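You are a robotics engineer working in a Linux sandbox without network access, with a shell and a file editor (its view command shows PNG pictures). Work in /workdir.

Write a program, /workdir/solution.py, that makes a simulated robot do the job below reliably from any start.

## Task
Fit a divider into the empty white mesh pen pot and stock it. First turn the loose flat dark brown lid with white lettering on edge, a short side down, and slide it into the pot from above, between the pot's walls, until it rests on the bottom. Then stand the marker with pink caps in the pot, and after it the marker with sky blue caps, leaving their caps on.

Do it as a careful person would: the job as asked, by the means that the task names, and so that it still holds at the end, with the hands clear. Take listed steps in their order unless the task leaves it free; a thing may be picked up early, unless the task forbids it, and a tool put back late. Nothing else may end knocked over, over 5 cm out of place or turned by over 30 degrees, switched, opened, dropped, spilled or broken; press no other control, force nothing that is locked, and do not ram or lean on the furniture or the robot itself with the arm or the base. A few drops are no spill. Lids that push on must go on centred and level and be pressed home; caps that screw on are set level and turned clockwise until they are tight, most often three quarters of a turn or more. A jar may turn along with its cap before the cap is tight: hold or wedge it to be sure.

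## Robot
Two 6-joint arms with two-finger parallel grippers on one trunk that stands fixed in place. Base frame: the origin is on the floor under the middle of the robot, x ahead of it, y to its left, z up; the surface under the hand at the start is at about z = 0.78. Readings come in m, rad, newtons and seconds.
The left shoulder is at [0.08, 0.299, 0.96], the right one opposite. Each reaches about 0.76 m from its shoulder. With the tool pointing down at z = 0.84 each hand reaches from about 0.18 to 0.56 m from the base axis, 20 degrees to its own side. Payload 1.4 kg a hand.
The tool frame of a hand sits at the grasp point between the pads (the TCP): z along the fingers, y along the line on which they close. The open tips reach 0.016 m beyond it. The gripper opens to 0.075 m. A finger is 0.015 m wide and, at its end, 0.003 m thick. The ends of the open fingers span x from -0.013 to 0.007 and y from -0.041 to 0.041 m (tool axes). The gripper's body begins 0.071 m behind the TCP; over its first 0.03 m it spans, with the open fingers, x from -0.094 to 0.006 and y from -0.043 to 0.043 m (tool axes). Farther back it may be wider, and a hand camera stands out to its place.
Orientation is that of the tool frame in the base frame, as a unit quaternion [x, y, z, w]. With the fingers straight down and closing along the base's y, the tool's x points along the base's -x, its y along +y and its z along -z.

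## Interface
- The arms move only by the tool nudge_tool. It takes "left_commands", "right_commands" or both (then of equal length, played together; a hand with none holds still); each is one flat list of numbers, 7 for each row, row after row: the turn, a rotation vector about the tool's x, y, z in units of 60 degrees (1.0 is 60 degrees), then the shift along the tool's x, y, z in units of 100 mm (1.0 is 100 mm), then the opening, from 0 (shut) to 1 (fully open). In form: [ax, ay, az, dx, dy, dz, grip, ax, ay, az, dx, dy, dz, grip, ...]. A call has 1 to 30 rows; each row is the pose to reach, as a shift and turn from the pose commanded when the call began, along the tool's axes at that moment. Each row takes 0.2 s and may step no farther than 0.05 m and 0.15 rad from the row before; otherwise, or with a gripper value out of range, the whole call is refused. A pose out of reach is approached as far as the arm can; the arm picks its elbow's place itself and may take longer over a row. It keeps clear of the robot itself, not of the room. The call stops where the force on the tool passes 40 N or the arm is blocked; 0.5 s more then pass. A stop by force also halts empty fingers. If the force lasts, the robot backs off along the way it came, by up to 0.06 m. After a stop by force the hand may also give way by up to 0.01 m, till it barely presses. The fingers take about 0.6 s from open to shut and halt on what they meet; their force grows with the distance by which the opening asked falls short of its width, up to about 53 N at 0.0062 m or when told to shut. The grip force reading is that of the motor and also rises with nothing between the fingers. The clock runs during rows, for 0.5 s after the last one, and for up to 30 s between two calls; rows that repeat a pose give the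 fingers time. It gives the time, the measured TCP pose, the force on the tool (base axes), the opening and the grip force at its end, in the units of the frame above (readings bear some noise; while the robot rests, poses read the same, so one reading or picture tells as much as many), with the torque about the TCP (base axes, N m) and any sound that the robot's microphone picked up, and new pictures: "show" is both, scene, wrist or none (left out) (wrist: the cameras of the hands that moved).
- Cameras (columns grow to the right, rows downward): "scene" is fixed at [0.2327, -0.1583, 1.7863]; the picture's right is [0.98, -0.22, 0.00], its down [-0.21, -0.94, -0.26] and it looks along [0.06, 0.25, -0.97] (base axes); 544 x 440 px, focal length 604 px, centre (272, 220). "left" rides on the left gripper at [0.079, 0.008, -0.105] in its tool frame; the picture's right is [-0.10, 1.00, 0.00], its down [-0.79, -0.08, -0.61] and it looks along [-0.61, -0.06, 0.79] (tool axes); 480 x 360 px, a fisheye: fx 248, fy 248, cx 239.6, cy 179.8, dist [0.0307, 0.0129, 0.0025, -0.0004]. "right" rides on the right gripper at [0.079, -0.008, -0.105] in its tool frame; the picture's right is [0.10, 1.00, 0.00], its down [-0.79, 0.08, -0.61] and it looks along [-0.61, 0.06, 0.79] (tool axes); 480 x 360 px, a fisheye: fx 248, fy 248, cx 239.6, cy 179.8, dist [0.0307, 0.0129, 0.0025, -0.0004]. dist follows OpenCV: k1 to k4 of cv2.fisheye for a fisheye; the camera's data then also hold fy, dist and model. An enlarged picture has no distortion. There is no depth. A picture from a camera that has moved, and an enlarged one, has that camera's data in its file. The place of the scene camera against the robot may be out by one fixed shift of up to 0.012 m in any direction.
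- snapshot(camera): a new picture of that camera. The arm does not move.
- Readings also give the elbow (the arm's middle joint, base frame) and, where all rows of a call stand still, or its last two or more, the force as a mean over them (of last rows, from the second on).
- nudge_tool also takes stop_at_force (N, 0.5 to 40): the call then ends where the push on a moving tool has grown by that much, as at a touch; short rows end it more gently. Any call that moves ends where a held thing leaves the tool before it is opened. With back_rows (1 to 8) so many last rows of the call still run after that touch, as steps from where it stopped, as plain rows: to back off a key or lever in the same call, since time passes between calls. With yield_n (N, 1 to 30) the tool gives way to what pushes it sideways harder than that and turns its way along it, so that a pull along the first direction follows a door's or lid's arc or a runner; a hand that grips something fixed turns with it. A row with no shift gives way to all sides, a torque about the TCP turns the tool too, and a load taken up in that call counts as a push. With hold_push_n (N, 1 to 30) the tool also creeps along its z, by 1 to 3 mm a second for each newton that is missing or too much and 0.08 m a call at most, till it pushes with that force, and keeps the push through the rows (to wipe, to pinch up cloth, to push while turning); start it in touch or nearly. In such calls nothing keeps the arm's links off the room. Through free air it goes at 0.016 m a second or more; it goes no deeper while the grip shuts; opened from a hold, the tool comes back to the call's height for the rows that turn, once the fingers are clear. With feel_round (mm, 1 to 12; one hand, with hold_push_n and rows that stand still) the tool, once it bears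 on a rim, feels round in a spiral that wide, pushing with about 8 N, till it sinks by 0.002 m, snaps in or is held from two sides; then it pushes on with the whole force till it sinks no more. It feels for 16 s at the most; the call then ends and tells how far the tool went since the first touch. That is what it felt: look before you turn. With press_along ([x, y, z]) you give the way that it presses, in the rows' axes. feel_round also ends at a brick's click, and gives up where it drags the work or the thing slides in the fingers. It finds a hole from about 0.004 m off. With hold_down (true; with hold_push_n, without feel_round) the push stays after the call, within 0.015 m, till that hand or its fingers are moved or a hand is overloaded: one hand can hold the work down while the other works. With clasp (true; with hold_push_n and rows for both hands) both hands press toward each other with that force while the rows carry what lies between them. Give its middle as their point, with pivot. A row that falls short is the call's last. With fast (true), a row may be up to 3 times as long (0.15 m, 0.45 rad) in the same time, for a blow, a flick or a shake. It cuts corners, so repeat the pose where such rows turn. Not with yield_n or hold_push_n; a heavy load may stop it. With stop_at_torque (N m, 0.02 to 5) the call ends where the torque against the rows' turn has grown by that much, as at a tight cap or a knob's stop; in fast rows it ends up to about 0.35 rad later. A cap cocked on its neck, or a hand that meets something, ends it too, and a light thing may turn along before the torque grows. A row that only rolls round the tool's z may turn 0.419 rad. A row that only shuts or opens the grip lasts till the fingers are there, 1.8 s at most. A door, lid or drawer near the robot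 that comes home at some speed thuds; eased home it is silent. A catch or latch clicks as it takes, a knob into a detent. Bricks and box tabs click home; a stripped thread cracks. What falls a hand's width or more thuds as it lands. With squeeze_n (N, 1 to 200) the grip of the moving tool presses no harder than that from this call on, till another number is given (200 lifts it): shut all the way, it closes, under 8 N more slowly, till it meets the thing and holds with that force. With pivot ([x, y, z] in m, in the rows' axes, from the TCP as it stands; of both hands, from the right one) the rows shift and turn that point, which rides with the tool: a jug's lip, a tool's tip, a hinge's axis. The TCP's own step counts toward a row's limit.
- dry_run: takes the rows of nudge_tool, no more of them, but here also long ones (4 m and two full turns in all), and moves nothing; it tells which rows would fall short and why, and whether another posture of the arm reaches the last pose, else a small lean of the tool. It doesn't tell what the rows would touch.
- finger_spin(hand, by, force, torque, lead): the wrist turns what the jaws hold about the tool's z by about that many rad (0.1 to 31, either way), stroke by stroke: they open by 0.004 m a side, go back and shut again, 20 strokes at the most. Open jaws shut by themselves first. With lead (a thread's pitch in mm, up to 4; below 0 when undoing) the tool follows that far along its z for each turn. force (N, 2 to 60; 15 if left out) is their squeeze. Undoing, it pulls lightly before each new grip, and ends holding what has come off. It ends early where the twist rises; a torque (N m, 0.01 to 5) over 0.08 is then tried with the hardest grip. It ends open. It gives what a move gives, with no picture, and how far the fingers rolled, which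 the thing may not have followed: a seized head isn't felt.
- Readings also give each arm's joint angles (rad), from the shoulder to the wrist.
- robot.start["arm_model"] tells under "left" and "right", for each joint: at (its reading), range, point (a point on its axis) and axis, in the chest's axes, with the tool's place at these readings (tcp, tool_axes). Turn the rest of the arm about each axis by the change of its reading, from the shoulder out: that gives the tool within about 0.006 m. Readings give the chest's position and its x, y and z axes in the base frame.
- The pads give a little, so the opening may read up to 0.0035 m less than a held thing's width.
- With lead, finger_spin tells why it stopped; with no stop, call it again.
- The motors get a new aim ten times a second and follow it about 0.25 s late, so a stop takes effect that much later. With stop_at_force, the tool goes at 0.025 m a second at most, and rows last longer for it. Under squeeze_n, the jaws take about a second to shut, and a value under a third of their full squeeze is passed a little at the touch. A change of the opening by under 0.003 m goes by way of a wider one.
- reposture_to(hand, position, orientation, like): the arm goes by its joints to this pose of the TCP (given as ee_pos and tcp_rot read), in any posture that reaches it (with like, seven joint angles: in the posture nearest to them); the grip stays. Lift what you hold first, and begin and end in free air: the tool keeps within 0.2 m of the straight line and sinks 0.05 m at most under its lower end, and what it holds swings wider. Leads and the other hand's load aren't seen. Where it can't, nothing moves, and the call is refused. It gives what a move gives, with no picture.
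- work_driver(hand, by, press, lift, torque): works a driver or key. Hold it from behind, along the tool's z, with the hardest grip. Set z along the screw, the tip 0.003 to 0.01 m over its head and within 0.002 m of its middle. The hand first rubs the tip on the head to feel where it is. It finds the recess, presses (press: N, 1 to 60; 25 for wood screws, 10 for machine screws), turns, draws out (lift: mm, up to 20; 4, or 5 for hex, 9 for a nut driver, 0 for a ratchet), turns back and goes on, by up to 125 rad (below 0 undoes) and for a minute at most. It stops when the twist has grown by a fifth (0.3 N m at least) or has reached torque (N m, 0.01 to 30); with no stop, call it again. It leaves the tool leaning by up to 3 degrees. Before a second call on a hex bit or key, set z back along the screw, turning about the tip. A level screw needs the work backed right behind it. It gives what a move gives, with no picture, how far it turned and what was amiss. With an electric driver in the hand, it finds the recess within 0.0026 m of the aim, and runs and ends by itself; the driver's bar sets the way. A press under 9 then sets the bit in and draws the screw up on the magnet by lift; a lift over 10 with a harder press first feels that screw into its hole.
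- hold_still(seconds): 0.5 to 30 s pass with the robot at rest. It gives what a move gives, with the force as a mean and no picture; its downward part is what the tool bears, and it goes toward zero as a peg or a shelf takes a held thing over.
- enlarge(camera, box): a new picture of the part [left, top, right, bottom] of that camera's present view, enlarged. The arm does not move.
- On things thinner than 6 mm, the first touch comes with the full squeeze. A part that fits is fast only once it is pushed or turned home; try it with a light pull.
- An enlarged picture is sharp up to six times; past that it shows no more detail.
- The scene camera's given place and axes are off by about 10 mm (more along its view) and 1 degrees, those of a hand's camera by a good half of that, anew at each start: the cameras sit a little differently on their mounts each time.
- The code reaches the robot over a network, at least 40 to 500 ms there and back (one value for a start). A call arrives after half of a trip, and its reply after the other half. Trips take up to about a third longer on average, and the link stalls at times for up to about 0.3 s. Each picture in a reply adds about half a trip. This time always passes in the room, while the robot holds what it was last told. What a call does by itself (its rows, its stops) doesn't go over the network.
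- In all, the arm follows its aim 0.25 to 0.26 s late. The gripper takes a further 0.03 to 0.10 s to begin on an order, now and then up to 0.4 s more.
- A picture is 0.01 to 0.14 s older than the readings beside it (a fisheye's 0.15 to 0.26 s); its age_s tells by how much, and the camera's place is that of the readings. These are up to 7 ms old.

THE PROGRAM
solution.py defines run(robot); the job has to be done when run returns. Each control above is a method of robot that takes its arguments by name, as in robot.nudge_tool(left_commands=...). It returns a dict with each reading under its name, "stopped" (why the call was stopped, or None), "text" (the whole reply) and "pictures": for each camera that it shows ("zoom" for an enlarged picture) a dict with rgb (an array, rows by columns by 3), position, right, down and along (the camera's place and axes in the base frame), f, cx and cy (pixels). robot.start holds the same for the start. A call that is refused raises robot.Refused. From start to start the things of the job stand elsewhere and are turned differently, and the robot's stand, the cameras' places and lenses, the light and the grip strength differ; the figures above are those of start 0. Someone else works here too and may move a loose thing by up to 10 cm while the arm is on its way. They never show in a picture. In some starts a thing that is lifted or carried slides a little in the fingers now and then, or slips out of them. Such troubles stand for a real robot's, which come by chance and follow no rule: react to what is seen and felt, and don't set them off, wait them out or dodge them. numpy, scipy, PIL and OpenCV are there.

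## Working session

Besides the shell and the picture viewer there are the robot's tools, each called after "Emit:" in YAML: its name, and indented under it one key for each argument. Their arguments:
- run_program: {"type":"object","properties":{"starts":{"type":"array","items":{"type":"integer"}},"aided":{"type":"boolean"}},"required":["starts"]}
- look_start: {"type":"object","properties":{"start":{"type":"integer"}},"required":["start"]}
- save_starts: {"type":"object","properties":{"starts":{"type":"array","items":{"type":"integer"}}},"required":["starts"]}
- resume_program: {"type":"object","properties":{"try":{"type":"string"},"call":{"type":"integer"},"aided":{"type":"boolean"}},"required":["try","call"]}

Start 0 reads:
time: 0.0
left_ee_pos: [0.3244, 0.2824, 1.0146]
left_tcp_rot: [0.0, 1.0, -0.004, 0.0]
left_ft_force: [-0.3, -0.1, -0.2]
left_ft_torque: [-0.04, 0.01, -0.02]
left_finger_gap: 0.0749
left_grip_force: 0.2
left_joint angles: [0.052, 0.147, 0.0, 1.531, 1.463, 1.562, 0.052]
left_elbow: [0.119, 0.2956, 1.222]
right_ee_pos: [0.2932, -0.4153, 0.9735]
right_tcp_rot: [0.003, 1.0, -0.007, 0.0]
right_ft_force: [-0.3, -0.3, 0.2]
right_ft_torque: [-0.04, -0.01, -0.01]
right_finger_gap: 0.0751
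right_grip_force: 0.0
right_joint angles: [-0.387, 0.103, 0.0, 1.742, 1.292, 1.583, -0.38]
right_elbow: [0.1064, -0.316, 1.2201]
chest position: [-0.0003, -0.0001, 0.9602]
chest axes: [[1.0, -0.0002, 0.0], [0.0002, 1.0, 0.0], [0.0, 0.0, 1.0]]
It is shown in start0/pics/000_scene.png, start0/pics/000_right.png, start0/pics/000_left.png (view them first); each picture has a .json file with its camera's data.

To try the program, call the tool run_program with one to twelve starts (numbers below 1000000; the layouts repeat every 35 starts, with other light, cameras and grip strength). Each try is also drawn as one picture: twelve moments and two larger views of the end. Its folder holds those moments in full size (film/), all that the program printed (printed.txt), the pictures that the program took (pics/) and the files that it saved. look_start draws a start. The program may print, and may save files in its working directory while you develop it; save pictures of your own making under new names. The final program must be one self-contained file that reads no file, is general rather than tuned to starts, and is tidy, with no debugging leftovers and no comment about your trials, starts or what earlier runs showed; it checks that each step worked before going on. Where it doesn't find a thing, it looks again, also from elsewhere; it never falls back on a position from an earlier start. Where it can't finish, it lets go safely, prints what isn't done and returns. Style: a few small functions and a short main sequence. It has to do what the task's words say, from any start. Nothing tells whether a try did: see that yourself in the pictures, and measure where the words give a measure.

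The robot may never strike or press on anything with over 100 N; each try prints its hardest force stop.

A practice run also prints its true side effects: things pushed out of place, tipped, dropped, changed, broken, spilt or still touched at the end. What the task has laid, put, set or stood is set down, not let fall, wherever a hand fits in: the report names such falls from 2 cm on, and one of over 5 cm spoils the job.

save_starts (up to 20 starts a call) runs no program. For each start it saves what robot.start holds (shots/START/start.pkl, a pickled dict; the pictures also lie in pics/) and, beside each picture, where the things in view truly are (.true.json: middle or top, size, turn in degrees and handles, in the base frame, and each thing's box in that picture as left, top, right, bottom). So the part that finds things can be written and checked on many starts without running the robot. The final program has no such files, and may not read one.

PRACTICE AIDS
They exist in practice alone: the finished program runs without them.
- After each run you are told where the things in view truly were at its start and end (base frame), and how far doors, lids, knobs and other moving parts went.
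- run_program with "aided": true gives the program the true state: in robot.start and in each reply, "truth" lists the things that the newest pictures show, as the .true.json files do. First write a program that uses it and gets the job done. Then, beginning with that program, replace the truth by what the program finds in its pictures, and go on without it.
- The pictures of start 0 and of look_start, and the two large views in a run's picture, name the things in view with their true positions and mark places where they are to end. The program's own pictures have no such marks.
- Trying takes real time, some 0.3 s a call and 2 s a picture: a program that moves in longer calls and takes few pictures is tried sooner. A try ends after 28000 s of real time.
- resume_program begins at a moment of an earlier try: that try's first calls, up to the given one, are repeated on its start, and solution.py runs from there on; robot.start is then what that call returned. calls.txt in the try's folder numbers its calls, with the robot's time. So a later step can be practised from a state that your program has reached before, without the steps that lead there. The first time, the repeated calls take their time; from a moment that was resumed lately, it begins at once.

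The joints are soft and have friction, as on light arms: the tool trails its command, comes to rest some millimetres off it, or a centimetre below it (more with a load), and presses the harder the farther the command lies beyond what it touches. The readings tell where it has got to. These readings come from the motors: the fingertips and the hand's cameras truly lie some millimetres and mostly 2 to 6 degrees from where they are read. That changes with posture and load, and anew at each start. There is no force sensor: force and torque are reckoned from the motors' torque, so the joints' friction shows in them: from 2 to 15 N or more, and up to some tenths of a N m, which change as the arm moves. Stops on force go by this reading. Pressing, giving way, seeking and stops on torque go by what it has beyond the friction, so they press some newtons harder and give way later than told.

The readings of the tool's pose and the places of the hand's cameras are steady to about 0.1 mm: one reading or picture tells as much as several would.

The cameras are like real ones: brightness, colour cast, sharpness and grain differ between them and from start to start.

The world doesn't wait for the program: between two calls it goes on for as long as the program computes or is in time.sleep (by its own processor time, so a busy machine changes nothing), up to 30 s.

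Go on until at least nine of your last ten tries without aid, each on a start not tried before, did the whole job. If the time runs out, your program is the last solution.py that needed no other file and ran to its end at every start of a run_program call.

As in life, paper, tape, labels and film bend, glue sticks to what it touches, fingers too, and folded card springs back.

```bash
cd /workdir; ls -laR . | head -50; cat start0/pics/*.json; nproc; free -g; python3 -c "import cv2, numpy, scipy; print(cv2.__version__, numpy.__version__, scipy.__version__)"; pip list 2>/dev/null
```

```text
.:
total 16
drwxr-xr-x  4 agent agent 4096 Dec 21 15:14 .
drwxr-xr-x 22 root  root  4096 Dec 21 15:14 ..
drwxr-xr-x  2 agent agent 4096 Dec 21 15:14 pics
drwxr-xr-x  3 agent agent 4096 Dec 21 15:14 start0

./pics:
total 8
drwxr-xr-x 2 agent agent 4096 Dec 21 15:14 .
drwxr-xr-x 4 agent agent 4096 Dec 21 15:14 ..

./start0:
total 12
drwxr-xr-x 3 agent agent 4096 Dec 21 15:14 .
drwxr-xr-x 4 agent agent 4096 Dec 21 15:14 ..
drwxr-xr-x 2 agent agent 4096 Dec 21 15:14 pics

./start0/pics:
total 916
drwxr-xr-x 2 agent agent   4096 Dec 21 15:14 .
drwxr-xr-x 3 agent agent   4096 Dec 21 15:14 ..
-rw-r--r-- 1 agent agent    274 Jan  1  1970 000_left.json
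-rw-r--r-- 1 agent agent 266572 Jan  1  1970 000_left.png
-rw-r--r-- 1 agent agent    276 Jan  1  1970 000_right.json
-rw-r--r-- 1 agent agent 252450 Jan  1  1970 000_right.png
-rw-r--r-- 1 agent agent    198 Jan  1  1970 000_scene.json
-rw-r--r-- 1 agent agent 390405 Jan  1  1970 000_scene.png
{"position": [0.2455, 0.2908, 1.119], "right": [0.0977, 0.9951, -0.0096], "down": [0.787, -0.0714, 0.6129], "along": [0.6092, -0.0675, -0.7902], "f": 248.0, "cx": 239.6, "cy": 179.8, "fy": 248.0, "dist": [0.0307, 0.0129, 0.0025, -0.0004], "model": "fisheye", "age_s": 0.176}{"position": [0.2144, -0.4206, 1.0791], "right": [-0.0906, 0.9958, -0.0151], "down": [0.7876, 0.0809, 0.6108], "along": [0.6094, 0.0435, -0.7916], "f": 248.0, "cx": 239.6, "cy": 179.8, "fy": 248.0, "dist": [0.0307, 0.0129, 0.0025, -0.0004], "model": "fisheye", "age_s": 0.237}{"position": [0.2327, -0.1583, 1.7863], "right": [0.976, -0.2177, 0.0], "down": [-0.2102, -0.9425, -0.2599], "along": [0.0566, 0.2537, -0.9656], "f": 604.4, "cx": 272.0, "cy": 220.0, "age_s": 0.035}2
               total        used        free      shared  buff/cache   available
Mem:               3           0           3           0           0           3
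Swap:              0           0           0
4.12.0 2.3.5 1.16.1
```

View /workdir/start0/pics/000_scene.png

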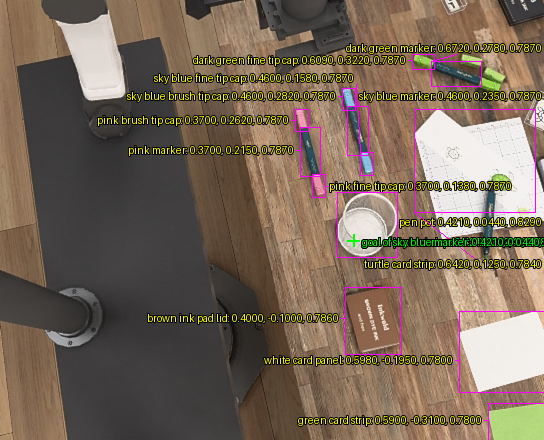

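View /workdir/start0/pics/000_left.png

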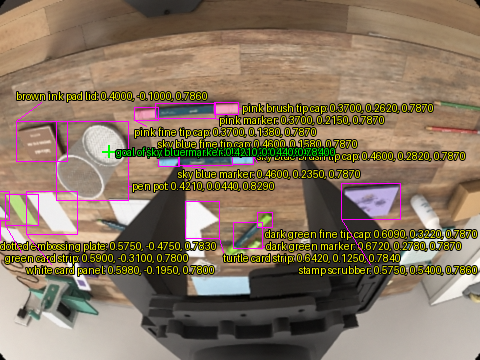

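View /workdir/start0/pics/000_right.png

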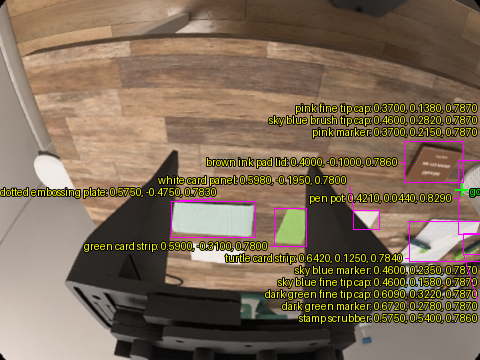

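Emit:
save_starts:
  starts: [0,1,2,3,4,5,6,7,8,9,10,11,12,13,14,15,16,17,18,19]

```text
shots/0: start.pkl, pics/000_scene.true.json, pics/000_right.true.json, pics/000_left.true.json
shots/1: start.pkl, pics/000_scene.true.json, pics/000_right.true.json, pics/000_left.true.json
shots/2: start.pkl, pics/000_scene.true.json, pics/000_right.true.json, pics/000_left.true.json
shots/3: start.pkl, pics/000_scene.true.json, pics/000_right.true.json, pics/000_left.true.json
shots/4: start.pkl, pics/000_scene.true.json, pics/000_right.true.json, pics/000_left.true.json
shots/5: start.pkl, pics/000_scene.true.json, pics/000_right.true.json, pics/000_left.true.json
shots/6: start.pkl, pics/000_scene.true.json, pics/000_right.true.json, pics/000_left.true.json
shots/7: start.pkl, pics/000_scene.true.json, pics/000_right.true.json, pics/000_left.true.json
shots/8: start.pkl, pics/000_scene.true.json, pics/000_right.true.json, pics/000_left.true.json
shots/9: start.pkl, pics/000_scene.true.json, pics/000_right.true.json, pics/000_left.true.json
shots/10: start.pkl, pics/000_scene.true.json, pics/000_right.true.json, pics/000_left.true.json
shots/11: start.pkl, pics/000_scene.true.json, pics/000_right.true.json, pics/000_left.true.json
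shots/12: start.pkl, pics/000_scene.true.json, pics/000_right.true.json, pics/000_left.true.json
shots/13: start.pkl, pics/000_scene.true.json, pics/000_right.true.json, pics/000_left.true.json
shots/14: start.pkl, pics/000_scene.true.json, pics/000_right.true.json, pics/000_left.true.json
shots/15: start.pkl, pics/000_scene.true.json, pics/000_right.true.json, pics/000_left.true.json
shots/16: start.pkl, pics/000_scene.true.json, pics/000_right.true.json, pics/000_left.true.json
shots/17: start.pkl, pics/000_scene.true.json, pics/000_right.true.json, pics/000_left.true.json
shots/18: start.pkl, pics/000_scene.true.json, pics/000_right.true.json, pics/000_left.true.json
shots/19: start.pkl, pics/000_scene.true.json, pics/000_right.true.json, pics/000_left.true.json
```

Emit:
save_starts:
  starts: [20,21,22,23,24,25,26,27,28,29,30,31,32,33,34,35,36,37,38,39]

```text
shots/20: start.pkl, pics/000_scene.true.json, pics/000_right.true.json, pics/000_left.true.json
shots/21: start.pkl, pics/000_scene.true.json, pics/000_right.true.json, pics/000_left.true.json
shots/22: start.pkl, pics/000_scene.true.json, pics/000_right.true.json, pics/000_left.true.json
shots/23: start.pkl, pics/000_scene.true.json, pics/000_right.true.json, pics/000_left.true.json
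shots/24: start.pkl, pics/000_scene.true.json, pics/000_right.true.json, pics/000_left.true.json
shots/25: start.pkl, pics/000_scene.true.json, pics/000_right.true.json, pics/000_left.true.json
shots/26: start.pkl, pics/000_scene.true.json, pics/000_right.true.json, pics/000_left.true.json
shots/27: start.pkl, pics/000_scene.true.json, pics/000_right.true.json, pics/000_left.true.json
shots/28: start.pkl, pics/000_scene.true.json, pics/000_right.true.json, pics/000_left.true.json
shots/29: start.pkl, pics/000_scene.true.json, pics/000_right.true.json, pics/000_left.true.json
shots/30: start.pkl, pics/000_scene.true.json, pics/000_right.true.json, pics/000_left.true.json
shots/31: start.pkl, pics/000_scene.true.json, pics/000_right.true.json, pics/000_left.true.json
shots/32: start.pkl, pics/000_scene.true.json, pics/000_right.true.json, pics/000_left.true.json
shots/33: start.pkl, pics/000_scene.true.json, pics/000_right.true.json, pics/000_left.true.json
shots/34: start.pkl, pics/000_scene.true.json, pics/000_right.true.json, pics/000_left.true.json
shots/35: start.pkl, pics/000_scene.true.json, pics/000_right.true.json, pics/000_left.true.json
shots/36: start.pkl, pics/000_scene.true.json, pics/000_right.true.json, pics/000_left.true.json
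shots/37: start.pkl, pics/000_scene.true.json, pics/000_right.true.json, pics/000_left.true.json
shots/38: start.pkl, pics/000_scene.true.json, pics/000_right.true.json, pics/000_left.true.json
shots/39: start.pkl, pics/000_scene.true.json, pics/000_right.true.json, pics/000_left.true.json
```

```bash
cd /workdir; ls -R shots/0; cat shots/0/pics/000_scene.true.json; python3 -c "
import pickle
d=pickle.load(open('shots/0/start.pkl','rb'))
for k,v in d.items():
    if k=='pictures':
        for c,p in v.items(): print(c,{a:(b if a!='rgb' else b.shape) for a,b in p.items()})
    else: print(k,':',v)
"
```

```text
shots/0:
pics
start.pkl

shots/0/pics:
000_left.json
000_left.png
000_left.true.json
000_right.json
000_right.png
000_right.true.json
000_scene.json
000_scene.png
000_scene.true.json
{"time_s": 0.0, "things": [{"name": "brown ink pad lid", "centre": [0.4, -0.1, 0.786], "size": [0.094, 0.068, 0.012], "yaw": -90.0, "tilt": 0, "foot_top_z": [0.78, 0.791], "box": [345, 287, 401, 354]}, {"name": "pen pot", "top": [0.421, 0.044, 0.784], "size": [0.055, 0.055], "yaw": 61.0}, {"name": "pink marker", "centre": [0.37, 0.215, 0.787], "size": [0.013, 0.013, 0.118], "yaw": 0.0, "tilt": 90, "foot_top_z": [0.78, 0.793], "box": [300, 127, 320, 176]}, {"name": "sky blue marker", "centre": [0.46, 0.235, 0.787], "size": [0.013, 0.013, 0.118], "yaw": 0.0, "tilt": 90, "foot_top_z": [0.78, 0.793], "box": [347, 106, 368, 155]}, {"name": "pink brush tip cap", "centre": [0.37, 0.262, 0.787], "size": [0.014, 0.013, 0.035], "yaw": 0.0, "tilt": 90, "foot_top_z": [0.78, 0.793], "box": [295, 109, 308, 131]}, {"name": "sky blue brush tip cap", "centre": [0.46, 0.282, 0.787], "size": [0.014, 0.013, 0.035], "yaw": 0.0, "tilt": 90, "foot_top_z": [0.78, 0.793], "box": [342, 88, 355, 110]}, {"name":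 "pink fine tip cap", "centre": [0.37, 0.138, 0.787], "size": [0.014, 0.013, 0.035], "yaw": 180.0, "tilt": 90, "foot_top_z": [0.78, 0.793], "box": [312, 174, 325, 197]}, {"name": "sky blue fine tip cap", "centre": [0.46, 0.158, 0.787], "size": [0.014, 0.013, 0.035], "yaw": 180.0, "tilt": 90, "foot_top_z": [0.78, 0.793], "box": [360, 152, 373, 175]}, {"name": "pen pot", "centre": [0.421, 0.044, 0.829], "size": [0.08, 0.08, 0.098], "yaw": 61.0, "tilt": 0, "foot_top_z": [0.78, 0.878], "box": [337, 192, 397, 257]}, {"name": "dotted embossing plate", "centre": [0.575, -0.475, 0.783], "size": [0.16, 0.092, 0.006], "yaw": -88.0, "tilt": 0, "foot_top_z": [0.78, 0.786]}, {"name": "dark green fine tip cap", "centre": [0.609, 0.322, 0.787], "size": [0.014, 0.013, 0.035], "yaw": 54.0, "tilt": 90, "foot_top_z": [0.78, 0.793], "box": [412, 54, 434, 69]}, {"name": "green card strip", "centre": [0.59, -0.31, 0.78], "corners": [[0.647, -0.285, 0.78], [0.538, -0.275, 0.78], [0.533, -0.335, 0.78], [0.642, -0.345, 0.78]], "top_z": 0.78, "box": [488, 403, 544, 440]}, {"name": "dark green marker", "centre": [0.672, 0.278, 0.787], "size": [0.013, 0.013, 0.118], "yaw": -126.0, "tilt": 90, "foot_top_z": [0.78, 0.793], "box": [431, 61, 481, 86]}, {"name": "turtle card strip", "centre": [0.642, 0.125, 0.784], "corners": [[0.729, 0.058, 0.784], [0.61, 0.23, 0.784], [0.555, 0.192, 0.784], [0.674, 0.02, 0.784]], "top_z": 0.784, "box": [414, 109, 535, 212]}, {"name": "stamp scrubber", "centre": [0.575, 0.54, 0.786], "size": [0.13, 0.09, 0.012], "yaw": -88.0, "tilt": 0, "foot_top_z": [0.78, 0.792]}, {"name": "white card panel", "centre": [0.598, -0.195, 0.78], "corners": [[0.666, -0.24, 0.78], [0.663, -0.145, 0.78], [0.53, -0.15, 0.78], [0.533, -0.245, 0.78]], "top_z": 0.78, "box": [459, 311, 544, 392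]}]}stopped : None
text : time: 0.0
left_ee_pos: [0.3244, 0.2824, 1.0146]
left_tcp_rot: [0.0, 1.0, -0.004, 0.0]
left_ft_force: [-0.3, -0.1, -0.2]
left_ft_torque: [-0.04, 0.01, -0.02]
left_finger_gap: 0.0749
left_grip_force: 0.2
left_joint angles: [0.052, 0.147, 0.0, 1.531, 1.463, 1.562, 0.052]
left_elbow: [0.119, 0.2956, 1.222]
right_ee_pos: [0.2932, -0.4153, 0.9735]
right_tcp_rot: [0.003, 1.0, -0.007, 0.0]
right_ft_force: [-0.3, -0.3, 0.2]
right_ft_torque: [-0.04, -0.01, -0.01]
right_finger_gap: 0.0751
right_grip_force: 0.0
right_joint angles: [-0.387, 0.103, 0.0, 1.742, 1.292, 1.583, -0.38]
right_elbow: [0.1064, -0.316, 1.2201]
chest position: [-0.0003, -0.0001, 0.9602]
chest axes: [[1.0, -0.0002, 0.0], [0.0002, 1.0, 0.0], [0.0, 0.0, 1.0]]
time : 0.0
left_ee_pos : [0.3244, 0.2824, 1.0146]
left_tcp_rot : [0.0, 1.0, -0.004, 0.0]
left_ft_force : [-0.3, -0.1, -0.2]
left_ft_torque : [-0.04, 0.01, -0.02]
left_finger_gap : 0.0749
left_grip_force : 0.2
left_joint angles : [0.052, 0.147, 0.0, 1.531, 1.463, 1.562, 0.052]
left_elbow : [0.119, 0.2956, 1.222]
right_ee_pos : [0.2932, -0.4153, 0.9735]
right_tcp_rot : [0.003, 1.0, -0.007, 0.0]
right_ft_force : [-0.3, -0.3, 0.2]
right_ft_torque : [-0.04, -0.01, -0.01]
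right_finger_gap : 0.0751
right_grip_force : 0.0
right_joint angles : [-0.387, 0.103, 0.0, 1.742, 1.292, 1.583, -0.38]
right_elbow : [0.1064, -0.316, 1.2201]
chest position : [-0.0003, -0.0001, 0.9602]
chest axes : [[1.0, -0.0002, 0.0], [0.0002, 1.0, 0.0], [0.0, 0.0, 1.0]]
scene {'position': array([ 0.2327, -0.1583,  1.7863]), 'right': array([ 0.976 , -0.2177,  0.    ]), 'down': array([-0.2102, -0.9425, -0.2599]), 'along': array([ 0.0566,  0.2537, -0.9656]), 'f': 604.4, 'cx': 272.0, 'cy': 220.0, 'age_s': 0.035, 'rgb': (440, 544, 3)}
right {'position': array([ 0.2144, -0.4206,  1.0791]), 'right': array([-0.0906,  0.9958, -0.0151]), 'down': array([0.7876, 0.0809, 0.6108]), 'along': array([ 0.6094,  0.0435, -0.7916]), 'f': 248.0, 'cx': 239.6, 'cy': 179.8, 'fy': 248.0, 'dist': array([ 0.0307,  0.0129,  0.0025, -0.0004]), 'model': 'fisheye', 'age_s': 0.237, 'rgb': (360, 480, 3)}
left {'position': array([0.2455, 0.2908, 1.119 ]), 'right': array([ 0.0977,  0.9951, -0.0096]), 'down': array([ 0.787 , -0.0714,  0.6129]), 'along': array([ 0.6092, -0.0675, -0.7902]), 'f': 248.0, 'cx': 239.6, 'cy': 179.8, 'fy': 248.0, 'dist': array([ 0.0307,  0.0129,  0.0025, -0.0004]), 'model': 'fisheye', 'age_s': 0.176, 'rgb': (360, 480, 3)}
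arm_model : {'left': {'at': [0.05219, 0.14661, 0.0, 1.53065, 1.46346, 1.56224, 0.05166], 'range': [[-2.58309, 3.01942], [-1.53589, 2.05949], [0.0, 0.0], [0.03491, 3.05433], [-1.53589, 1.53589], [0.03491, 3.10669], [-2.05949, 2.05949]], 'point': [[0.06, 0.3, -0.0409], [0.08, 0.2989, 0.0], [0.08, 0.2989, 0.0], [0.1185, 0.2969, 0.2612], [0.3681, 0.2839, 0.2948], [0.4077, 0.2819, 0.2208], [0.3682, 0.2836, 0.1855]], 'axis': [[0.0, 0.0, -1.0], [0.0521, 0.9986, 0.0], [0.0, 0.0, 0.0], [0.0521, 0.9986, 0.0], [0.0521, 0.9986, 0.0], [0.9986, -0.0521, 0.0009], [-0.0004, 0.0086, 1.0]], 'slides': [False, False, False, False, False, False, False], 'tcp': [0.3243, 0.2825, 0.0545], 'tool_axes': [[-1.0, 0.0005, -0.0004], [0.0005, 1.0, -0.0086], [0.0004, -0.0086, -1.0]]}, 'right': {'at': [-0.38781, 0.10315, 0.0, 1.74236, 1.29085, 1.58336, -0.38083], 'range': [[-2.58309, 3.01942], [-1.53589, 2.05949], [0.0, 0.0], [0.03491, 3.05433], [-1.53589, 1.53589], [0.03491, 3.10669], [-2.05949, 2.05949]], 'point': [[0.06, -0.3, -0.0409], [0.0785, -0.3075, 0.0], [0.0785, -0.3075, 0.0], [0.1037, -0.3178, 0.2626], [0.3371, -0.4131, 0.2539], [0.374, -0.4283, 0.1801], [0.3374, -0.4138, 0.1446]], 'axis': [[0.0, 0.0, 1.0], [0.3782, 0.9257, 0.0], [0.0, 0.0, 0.0], [0.3782, 0.9257, 0.0], [0.3782, 0.9257, 0.0], [-0.9257, 0.3781, -0.0052], [0.0, -0.0135, -0.9999]], 'slides': [False, False, False, False, False, False, False], 'tcp': [0.2934, -0.4153, 0.0136], 'tool_axes': [[-1.0, 0.0069, -0.0001], [0.0069, 0.9999, -0.0135], [0.0, -0.0135, -0.9999]]}}
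```

```bash
cd /workdir; cat > dev_list.py <<'E'
import json,pickle,numpy as np
from PIL import Image
ims=[]
for s in range(40):
    T={}
    for c in ('scene','left','right'):
        for t in json.load(open(f'shots/{s}/pics/000_{c}.true.json'))['things']:
            if 'centre' in t: T[t['name']]=t
    d=pickle.load(open(f'shots/{s}/start.pkl','rb'))
    def f(n):
        t=T.get(n)
        return None if t is None else (t['centre'],t['yaw'])
    print(s,'lid',f('brown ink pad lid'),T['brown ink pad lid']['size'],'pot',f('pen pot'),T['pen pot']['size'],'pink',f('pink marker'),'blue',f('sky blue marker'))
    ims.append(d['pictures']['scene']['rgb'])
for k in range(0,40,12):
    sub=ims[k:k+12]
    while len(sub)<12: sub.append(np.zeros_like(ims[0]))
    Image.fromarray(np.vstack([np.hstack(sub[r*4:r*4+4]) for r in range(3)])).save(f'/tmp/m{k}.png')
E
python3 dev_list.py
```

```text
0 lid ([0.4, -0.1, 0.786], -90.0) [0.094, 0.068, 0.012] pot ([0.421, 0.044, 0.829], 61.0) [0.08, 0.08, 0.098] pink ([0.37, 0.215, 0.787], 0.0) blue ([0.46, 0.235, 0.787], 0.0)
1 lid ([0.45, -0.15, 0.786], -90.0) [0.094, 0.068, 0.012] pot ([0.482, -0.018, 0.829], 4.0) [0.08, 0.08, 0.098] pink ([0.42, 0.165, 0.787], 0.0) blue ([0.51, 0.185, 0.787], 0.0)
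2 lid ([0.4, -0.2, 0.786], -90.0) [0.094, 0.068, 0.012] pot ([0.424, -0.038, 0.829], 10.0) [0.08, 0.08, 0.098] pink ([0.37, 0.115, 0.787], 0.0) blue ([0.46, 0.135, 0.787], 0.0)
3 lid ([0.45, -0.15, 0.786], -90.0) [0.094, 0.068, 0.012] pot ([0.487, 0.001, 0.829], -75.0) [0.08, 0.08, 0.098] pink ([0.42, 0.165, 0.787], 0.0) blue ([0.51, 0.185, 0.787], 0.0)
4 lid ([0.45, -0.15, 0.786], -90.0) [0.094, 0.068, 0.012] pot ([0.513, 0.017, 0.829], -178.0) [0.08, 0.08, 0.098] pink ([0.42, 0.165, 0.787], 0.0) blue ([0.51, 0.185, 0.787], 0.0)
5 lid ([0.4, -0.15, 0.786], -90.0) [0.094, 0.068, 0.012] pot ([0.419, -0.007, 0.829], 13.0) [0.08, 0.08, 0.098] pink ([0.37, 0.165, 0.787], 0.0) blue ([0.46, 0.185, 0.787], 0.0)
6 lid ([0.4, -0.15, 0.786], -90.0) [0.094, 0.068, 0.012] pot ([0.43, -0.004, 0.829], -120.0) [0.08, 0.08, 0.098] pink ([0.37, 0.165, 0.787], 0.0) blue ([0.46, 0.185, 0.787], 0.0)
7 lid ([0.4, -0.15, 0.786], -90.0) [0.094, 0.068, 0.012] pot ([0.418, 0.0, 0.829], 6.0) [0.08, 0.08, 0.098] pink ([0.37, 0.165, 0.787], 0.0) blue ([0.46, 0.185, 0.787], 0.0)
8 lid ([0.4, -0.1, 0.786], -90.0) [0.094, 0.068, 0.012] pot ([0.421, 0.054, 0.829], -9.0) [0.08, 0.08, 0.098] pink ([0.37, 0.215, 0.787], 0.0) blue ([0.46, 0.235, 0.787], 0.0)
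9 lid ([0.45, -0.15, 0.786], -90.0) [0.094, 0.068, 0.012] pot ([0.47, -0.017, 0.829], 1.0) [0.08, 0.08, 0.098] pink ([0.42, 0.165, 0.787], 0.0) blue ([0.51, 0.185, 0.787], 0.0)
10 lid ([0.35, -0.15, 0.786], -90.0) [0.094, 0.068, 0.012] pot ([0.405, 0.009, 0.829], 126.0) [0.08, 0.08, 0.098] pink ([0.32, 0.165, 0.787], 0.0) blue ([0.41, 0.185, 0.787], 0.0)
11 lid ([0.35, -0.1, 0.786], -90.0) [0.094, 0.068, 0.012] pot ([0.405, 0.037, 0.829], 66.0) [0.08, 0.08, 0.098] pink ([0.32, 0.215, 0.787], 0.0) blue ([0.41, 0.235, 0.787], 0.0)
12 lid ([0.4, -0.15, 0.786], -90.0) [0.094, 0.068, 0.012] pot ([0.42, -0.004, 0.829], -136.0) [0.08, 0.08, 0.098] pink ([0.37, 0.165, 0.787], 0.0) blue ([0.46, 0.185, 0.787], 0.0)
13 lid ([0.35, -0.15, 0.786], -90.0) [0.094, 0.068, 0.012] pot ([0.371, -0.015, 0.829], 22.0) [0.08, 0.08, 0.098] pink ([0.32, 0.165, 0.787], 0.0) blue ([0.41, 0.185, 0.787], 0.0)
14 lid ([0.45, -0.2, 0.786], -90.0) [0.094, 0.068, 0.012] pot ([0.514, -0.062, 0.829], -153.0) [0.08, 0.08, 0.098] pink ([0.42, 0.115, 0.787], 0.0) blue ([0.51, 0.135, 0.787], 0.0)
15 lid ([0.35, -0.1, 0.786], -90.0) [0.094, 0.068, 0.012] pot ([0.37, 0.044, 0.829], -55.0) [0.08, 0.08, 0.098] pink ([0.32, 0.215, 0.787], 0.0) blue ([0.41, 0.235, 0.787], 0.0)
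16 lid ([0.4, -0.15, 0.786], -90.0) [0.094, 0.068, 0.012] pot ([0.448, 0.018, 0.829], 127.0) [0.08, 0.08, 0.098] pink ([0.37, 0.165, 0.787], 0.0) blue ([0.46, 0.185, 0.787], 0.0)
17 lid ([0.35, -0.2, 0.786], -90.0) [0.094, 0.068, 0.012] pot ([0.375, -0.045, 0.829], 116.0) [0.08, 0.08, 0.098] pink ([0.32, 0.115, 0.787], 0.0) blue ([0.41, 0.135, 0.787], 0.0)
18 lid ([0.45, -0.2, 0.786], -90.0) [0.094, 0.068, 0.012] pot ([0.493, -0.062, 0.829], -48.0) [0.08, 0.08, 0.098] pink ([0.42, 0.115, 0.787], 0.0) blue ([0.51, 0.135, 0.787], 0.0)
19 lid ([0.4, -0.1, 0.786], -90.0) [0.094, 0.068, 0.012] pot ([0.443, 0.038, 0.829], 101.0) [0.08, 0.08, 0.098] pink ([0.37, 0.215, 0.787], 0.0) blue ([0.46, 0.235, 0.787], 0.0)
20 lid ([0.45, -0.2, 0.786], -90.0) [0.094, 0.068, 0.012] pot ([0.508, -0.046, 0.829], -59.0) [0.08, 0.08, 0.098] pink ([0.42, 0.115, 0.787], 0.0) blue ([0.51, 0.135, 0.787], 0.0)
21 lid ([0.35, -0.15, 0.786], -90.0) [0.094, 0.068, 0.012] pot ([0.405, 0.015, 0.829], 166.0) [0.08, 0.08, 0.098] pink ([0.32, 0.165, 0.787], 0.0) blue ([0.41, 0.185, 0.787], 0.0)
22 lid ([0.35, -0.15, 0.786], -90.0) [0.094, 0.068, 0.012] pot ([0.402, -0.016, 0.829], -55.0) [0.08, 0.08, 0.098] pink ([0.32, 0.165, 0.787], 0.0) blue ([0.41, 0.185, 0.787], 0.0)
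23 lid ([0.4, -0.15, 0.786], -90.0) [0.094, 0.068, 0.012] pot ([0.427, -0.011, 0.829], -76.0) [0.08, 0.08, 0.098] pink ([0.37, 0.165, 0.787], 0.0) blue ([0.46, 0.185, 0.787], 0.0)
24 lid ([0.45, -0.15, 0.786], -90.0) [0.094, 0.068, 0.012] pot ([0.505, 0.011, 0.829], -24.0) [0.08, 0.08, 0.098] pink ([0.42, 0.165, 0.787], 0.0) blue ([0.51, 0.185, 0.787], 0.0)
25 lid ([0.4, -0.2, 0.786], -90.0) [0.094, 0.068, 0.012] pot ([0.457, -0.063, 0.829], -101.0) [0.08, 0.08, 0.098] pink ([0.37, 0.115, 0.787], 0.0) blue ([0.46, 0.135, 0.787], 0.0)
26 lid ([0.35, -0.15, 0.786], -90.0) [0.094, 0.068, 0.012] pot ([0.398, 0.007, 0.829], 43.0) [0.08, 0.08, 0.098] pink ([0.32, 0.165, 0.787], 0.0) blue ([0.41, 0.185, 0.787], 0.0)
27 lid ([0.4, -0.15, 0.786], -90.0) [0.094, 0.068, 0.012] pot ([0.42, 0.0, 0.829], 129.0) [0.08, 0.08, 0.098] pink ([0.37, 0.165, 0.787], 0.0) blue ([0.46, 0.185, 0.787], 0.0)
28 lid ([0.4, -0.15, 0.786], -90.0) [0.094, 0.068, 0.012] pot ([0.464, -0.003, 0.829], -160.0) [0.08, 0.08, 0.098] pink ([0.37, 0.165, 0.787], 0.0) blue ([0.46, 0.185, 0.787], 0.0)
29 lid ([0.45, -0.2, 0.786], -90.0) [0.094, 0.068, 0.012] pot ([0.466, -0.065, 0.829], 17.0) [0.08, 0.08, 0.098] pink ([0.42, 0.115, 0.787], 0.0) blue ([0.51, 0.135, 0.787], 0.0)
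30 lid ([0.4, -0.15, 0.786], -90.0) [0.094, 0.068, 0.012] pot ([0.424, -0.011, 0.829], 38.0) [0.08, 0.08, 0.098] pink ([0.37, 0.165, 0.787], 0.0) blue ([0.46, 0.185, 0.787], 0.0)
31 lid ([0.4, -0.15, 0.786], -90.0) [0.094, 0.068, 0.012] pot ([0.416, -0.019, 0.829], 106.0) [0.08, 0.08, 0.098] pink ([0.37, 0.165, 0.787], 0.0) blue ([0.46, 0.185, 0.787], 0.0)
32 lid ([0.45, -0.1, 0.786], -90.0) [0.094, 0.068, 0.012] pot ([0.481, 0.041, 0.829], 36.0) [0.08, 0.08, 0.098] pink ([0.42, 0.215, 0.787], 0.0) blue ([0.51, 0.235, 0.787], 0.0)
33 lid ([0.4, -0.2, 0.786], -90.0) [0.094, 0.068, 0.012] pot ([0.428, -0.049, 0.829], 66.0) [0.08, 0.08, 0.098] pink ([0.37, 0.115, 0.787], 0.0) blue ([0.46, 0.135, 0.787], 0.0)
34 lid ([0.4, -0.1, 0.786], -90.0) [0.094, 0.068, 0.012] pot ([0.438, 0.04, 0.829], -110.0) [0.08, 0.08, 0.098] pink ([0.37, 0.215, 0.787], 0.0) blue ([0.46, 0.235, 0.787], 0.0)
35 lid ([0.4, -0.1, 0.786], -90.0) [0.094, 0.068, 0.012] pot ([0.421, 0.044, 0.829], 61.0) [0.08, 0.08, 0.098] pink ([0.37, 0.215, 0.787], 0.0) blue ([0.46, 0.235, 0.787], 0.0)
36 lid ([0.45, -0.15, 0.786], -90.0) [0.094, 0.068, 0.012] pot ([0.482, -0.018, 0.829], 4.0) [0.08, 0.08, 0.098] pink ([0.42, 0.165, 0.787], 0.0) blue ([0.51, 0.185, 0.787], 0.0)
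37 lid ([0.4, -0.2, 0.786], -90.0) [0.094, 0.068, 0.012] pot ([0.424, -0.038, 0.829], 10.0) [0.08, 0.08, 0.098] pink ([0.37, 0.115, 0.787], 0.0) blue ([0.46, 0.135, 0.787], 0.0)
38 lid ([0.45, -0.15, 0.786], -90.0) [0.094, 0.068, 0.012] pot ([0.487, 0.001, 0.829], -75.0) [0.08, 0.08, 0.098] pink ([0.42, 0.165, 0.787], 0.0) blue ([0.51, 0.185, 0.787], 0.0)
39 lid ([0.45, -0.15, 0.786], -90.0) [0.094, 0.068, 0.012] pot ([0.513, 0.017, 0.829], -178.0) [0.08, 0.08, 0.098] pink ([0.42, 0.165, 0.787], 0.0) blue ([0.51, 0.185, 0.787], 0.0)
```

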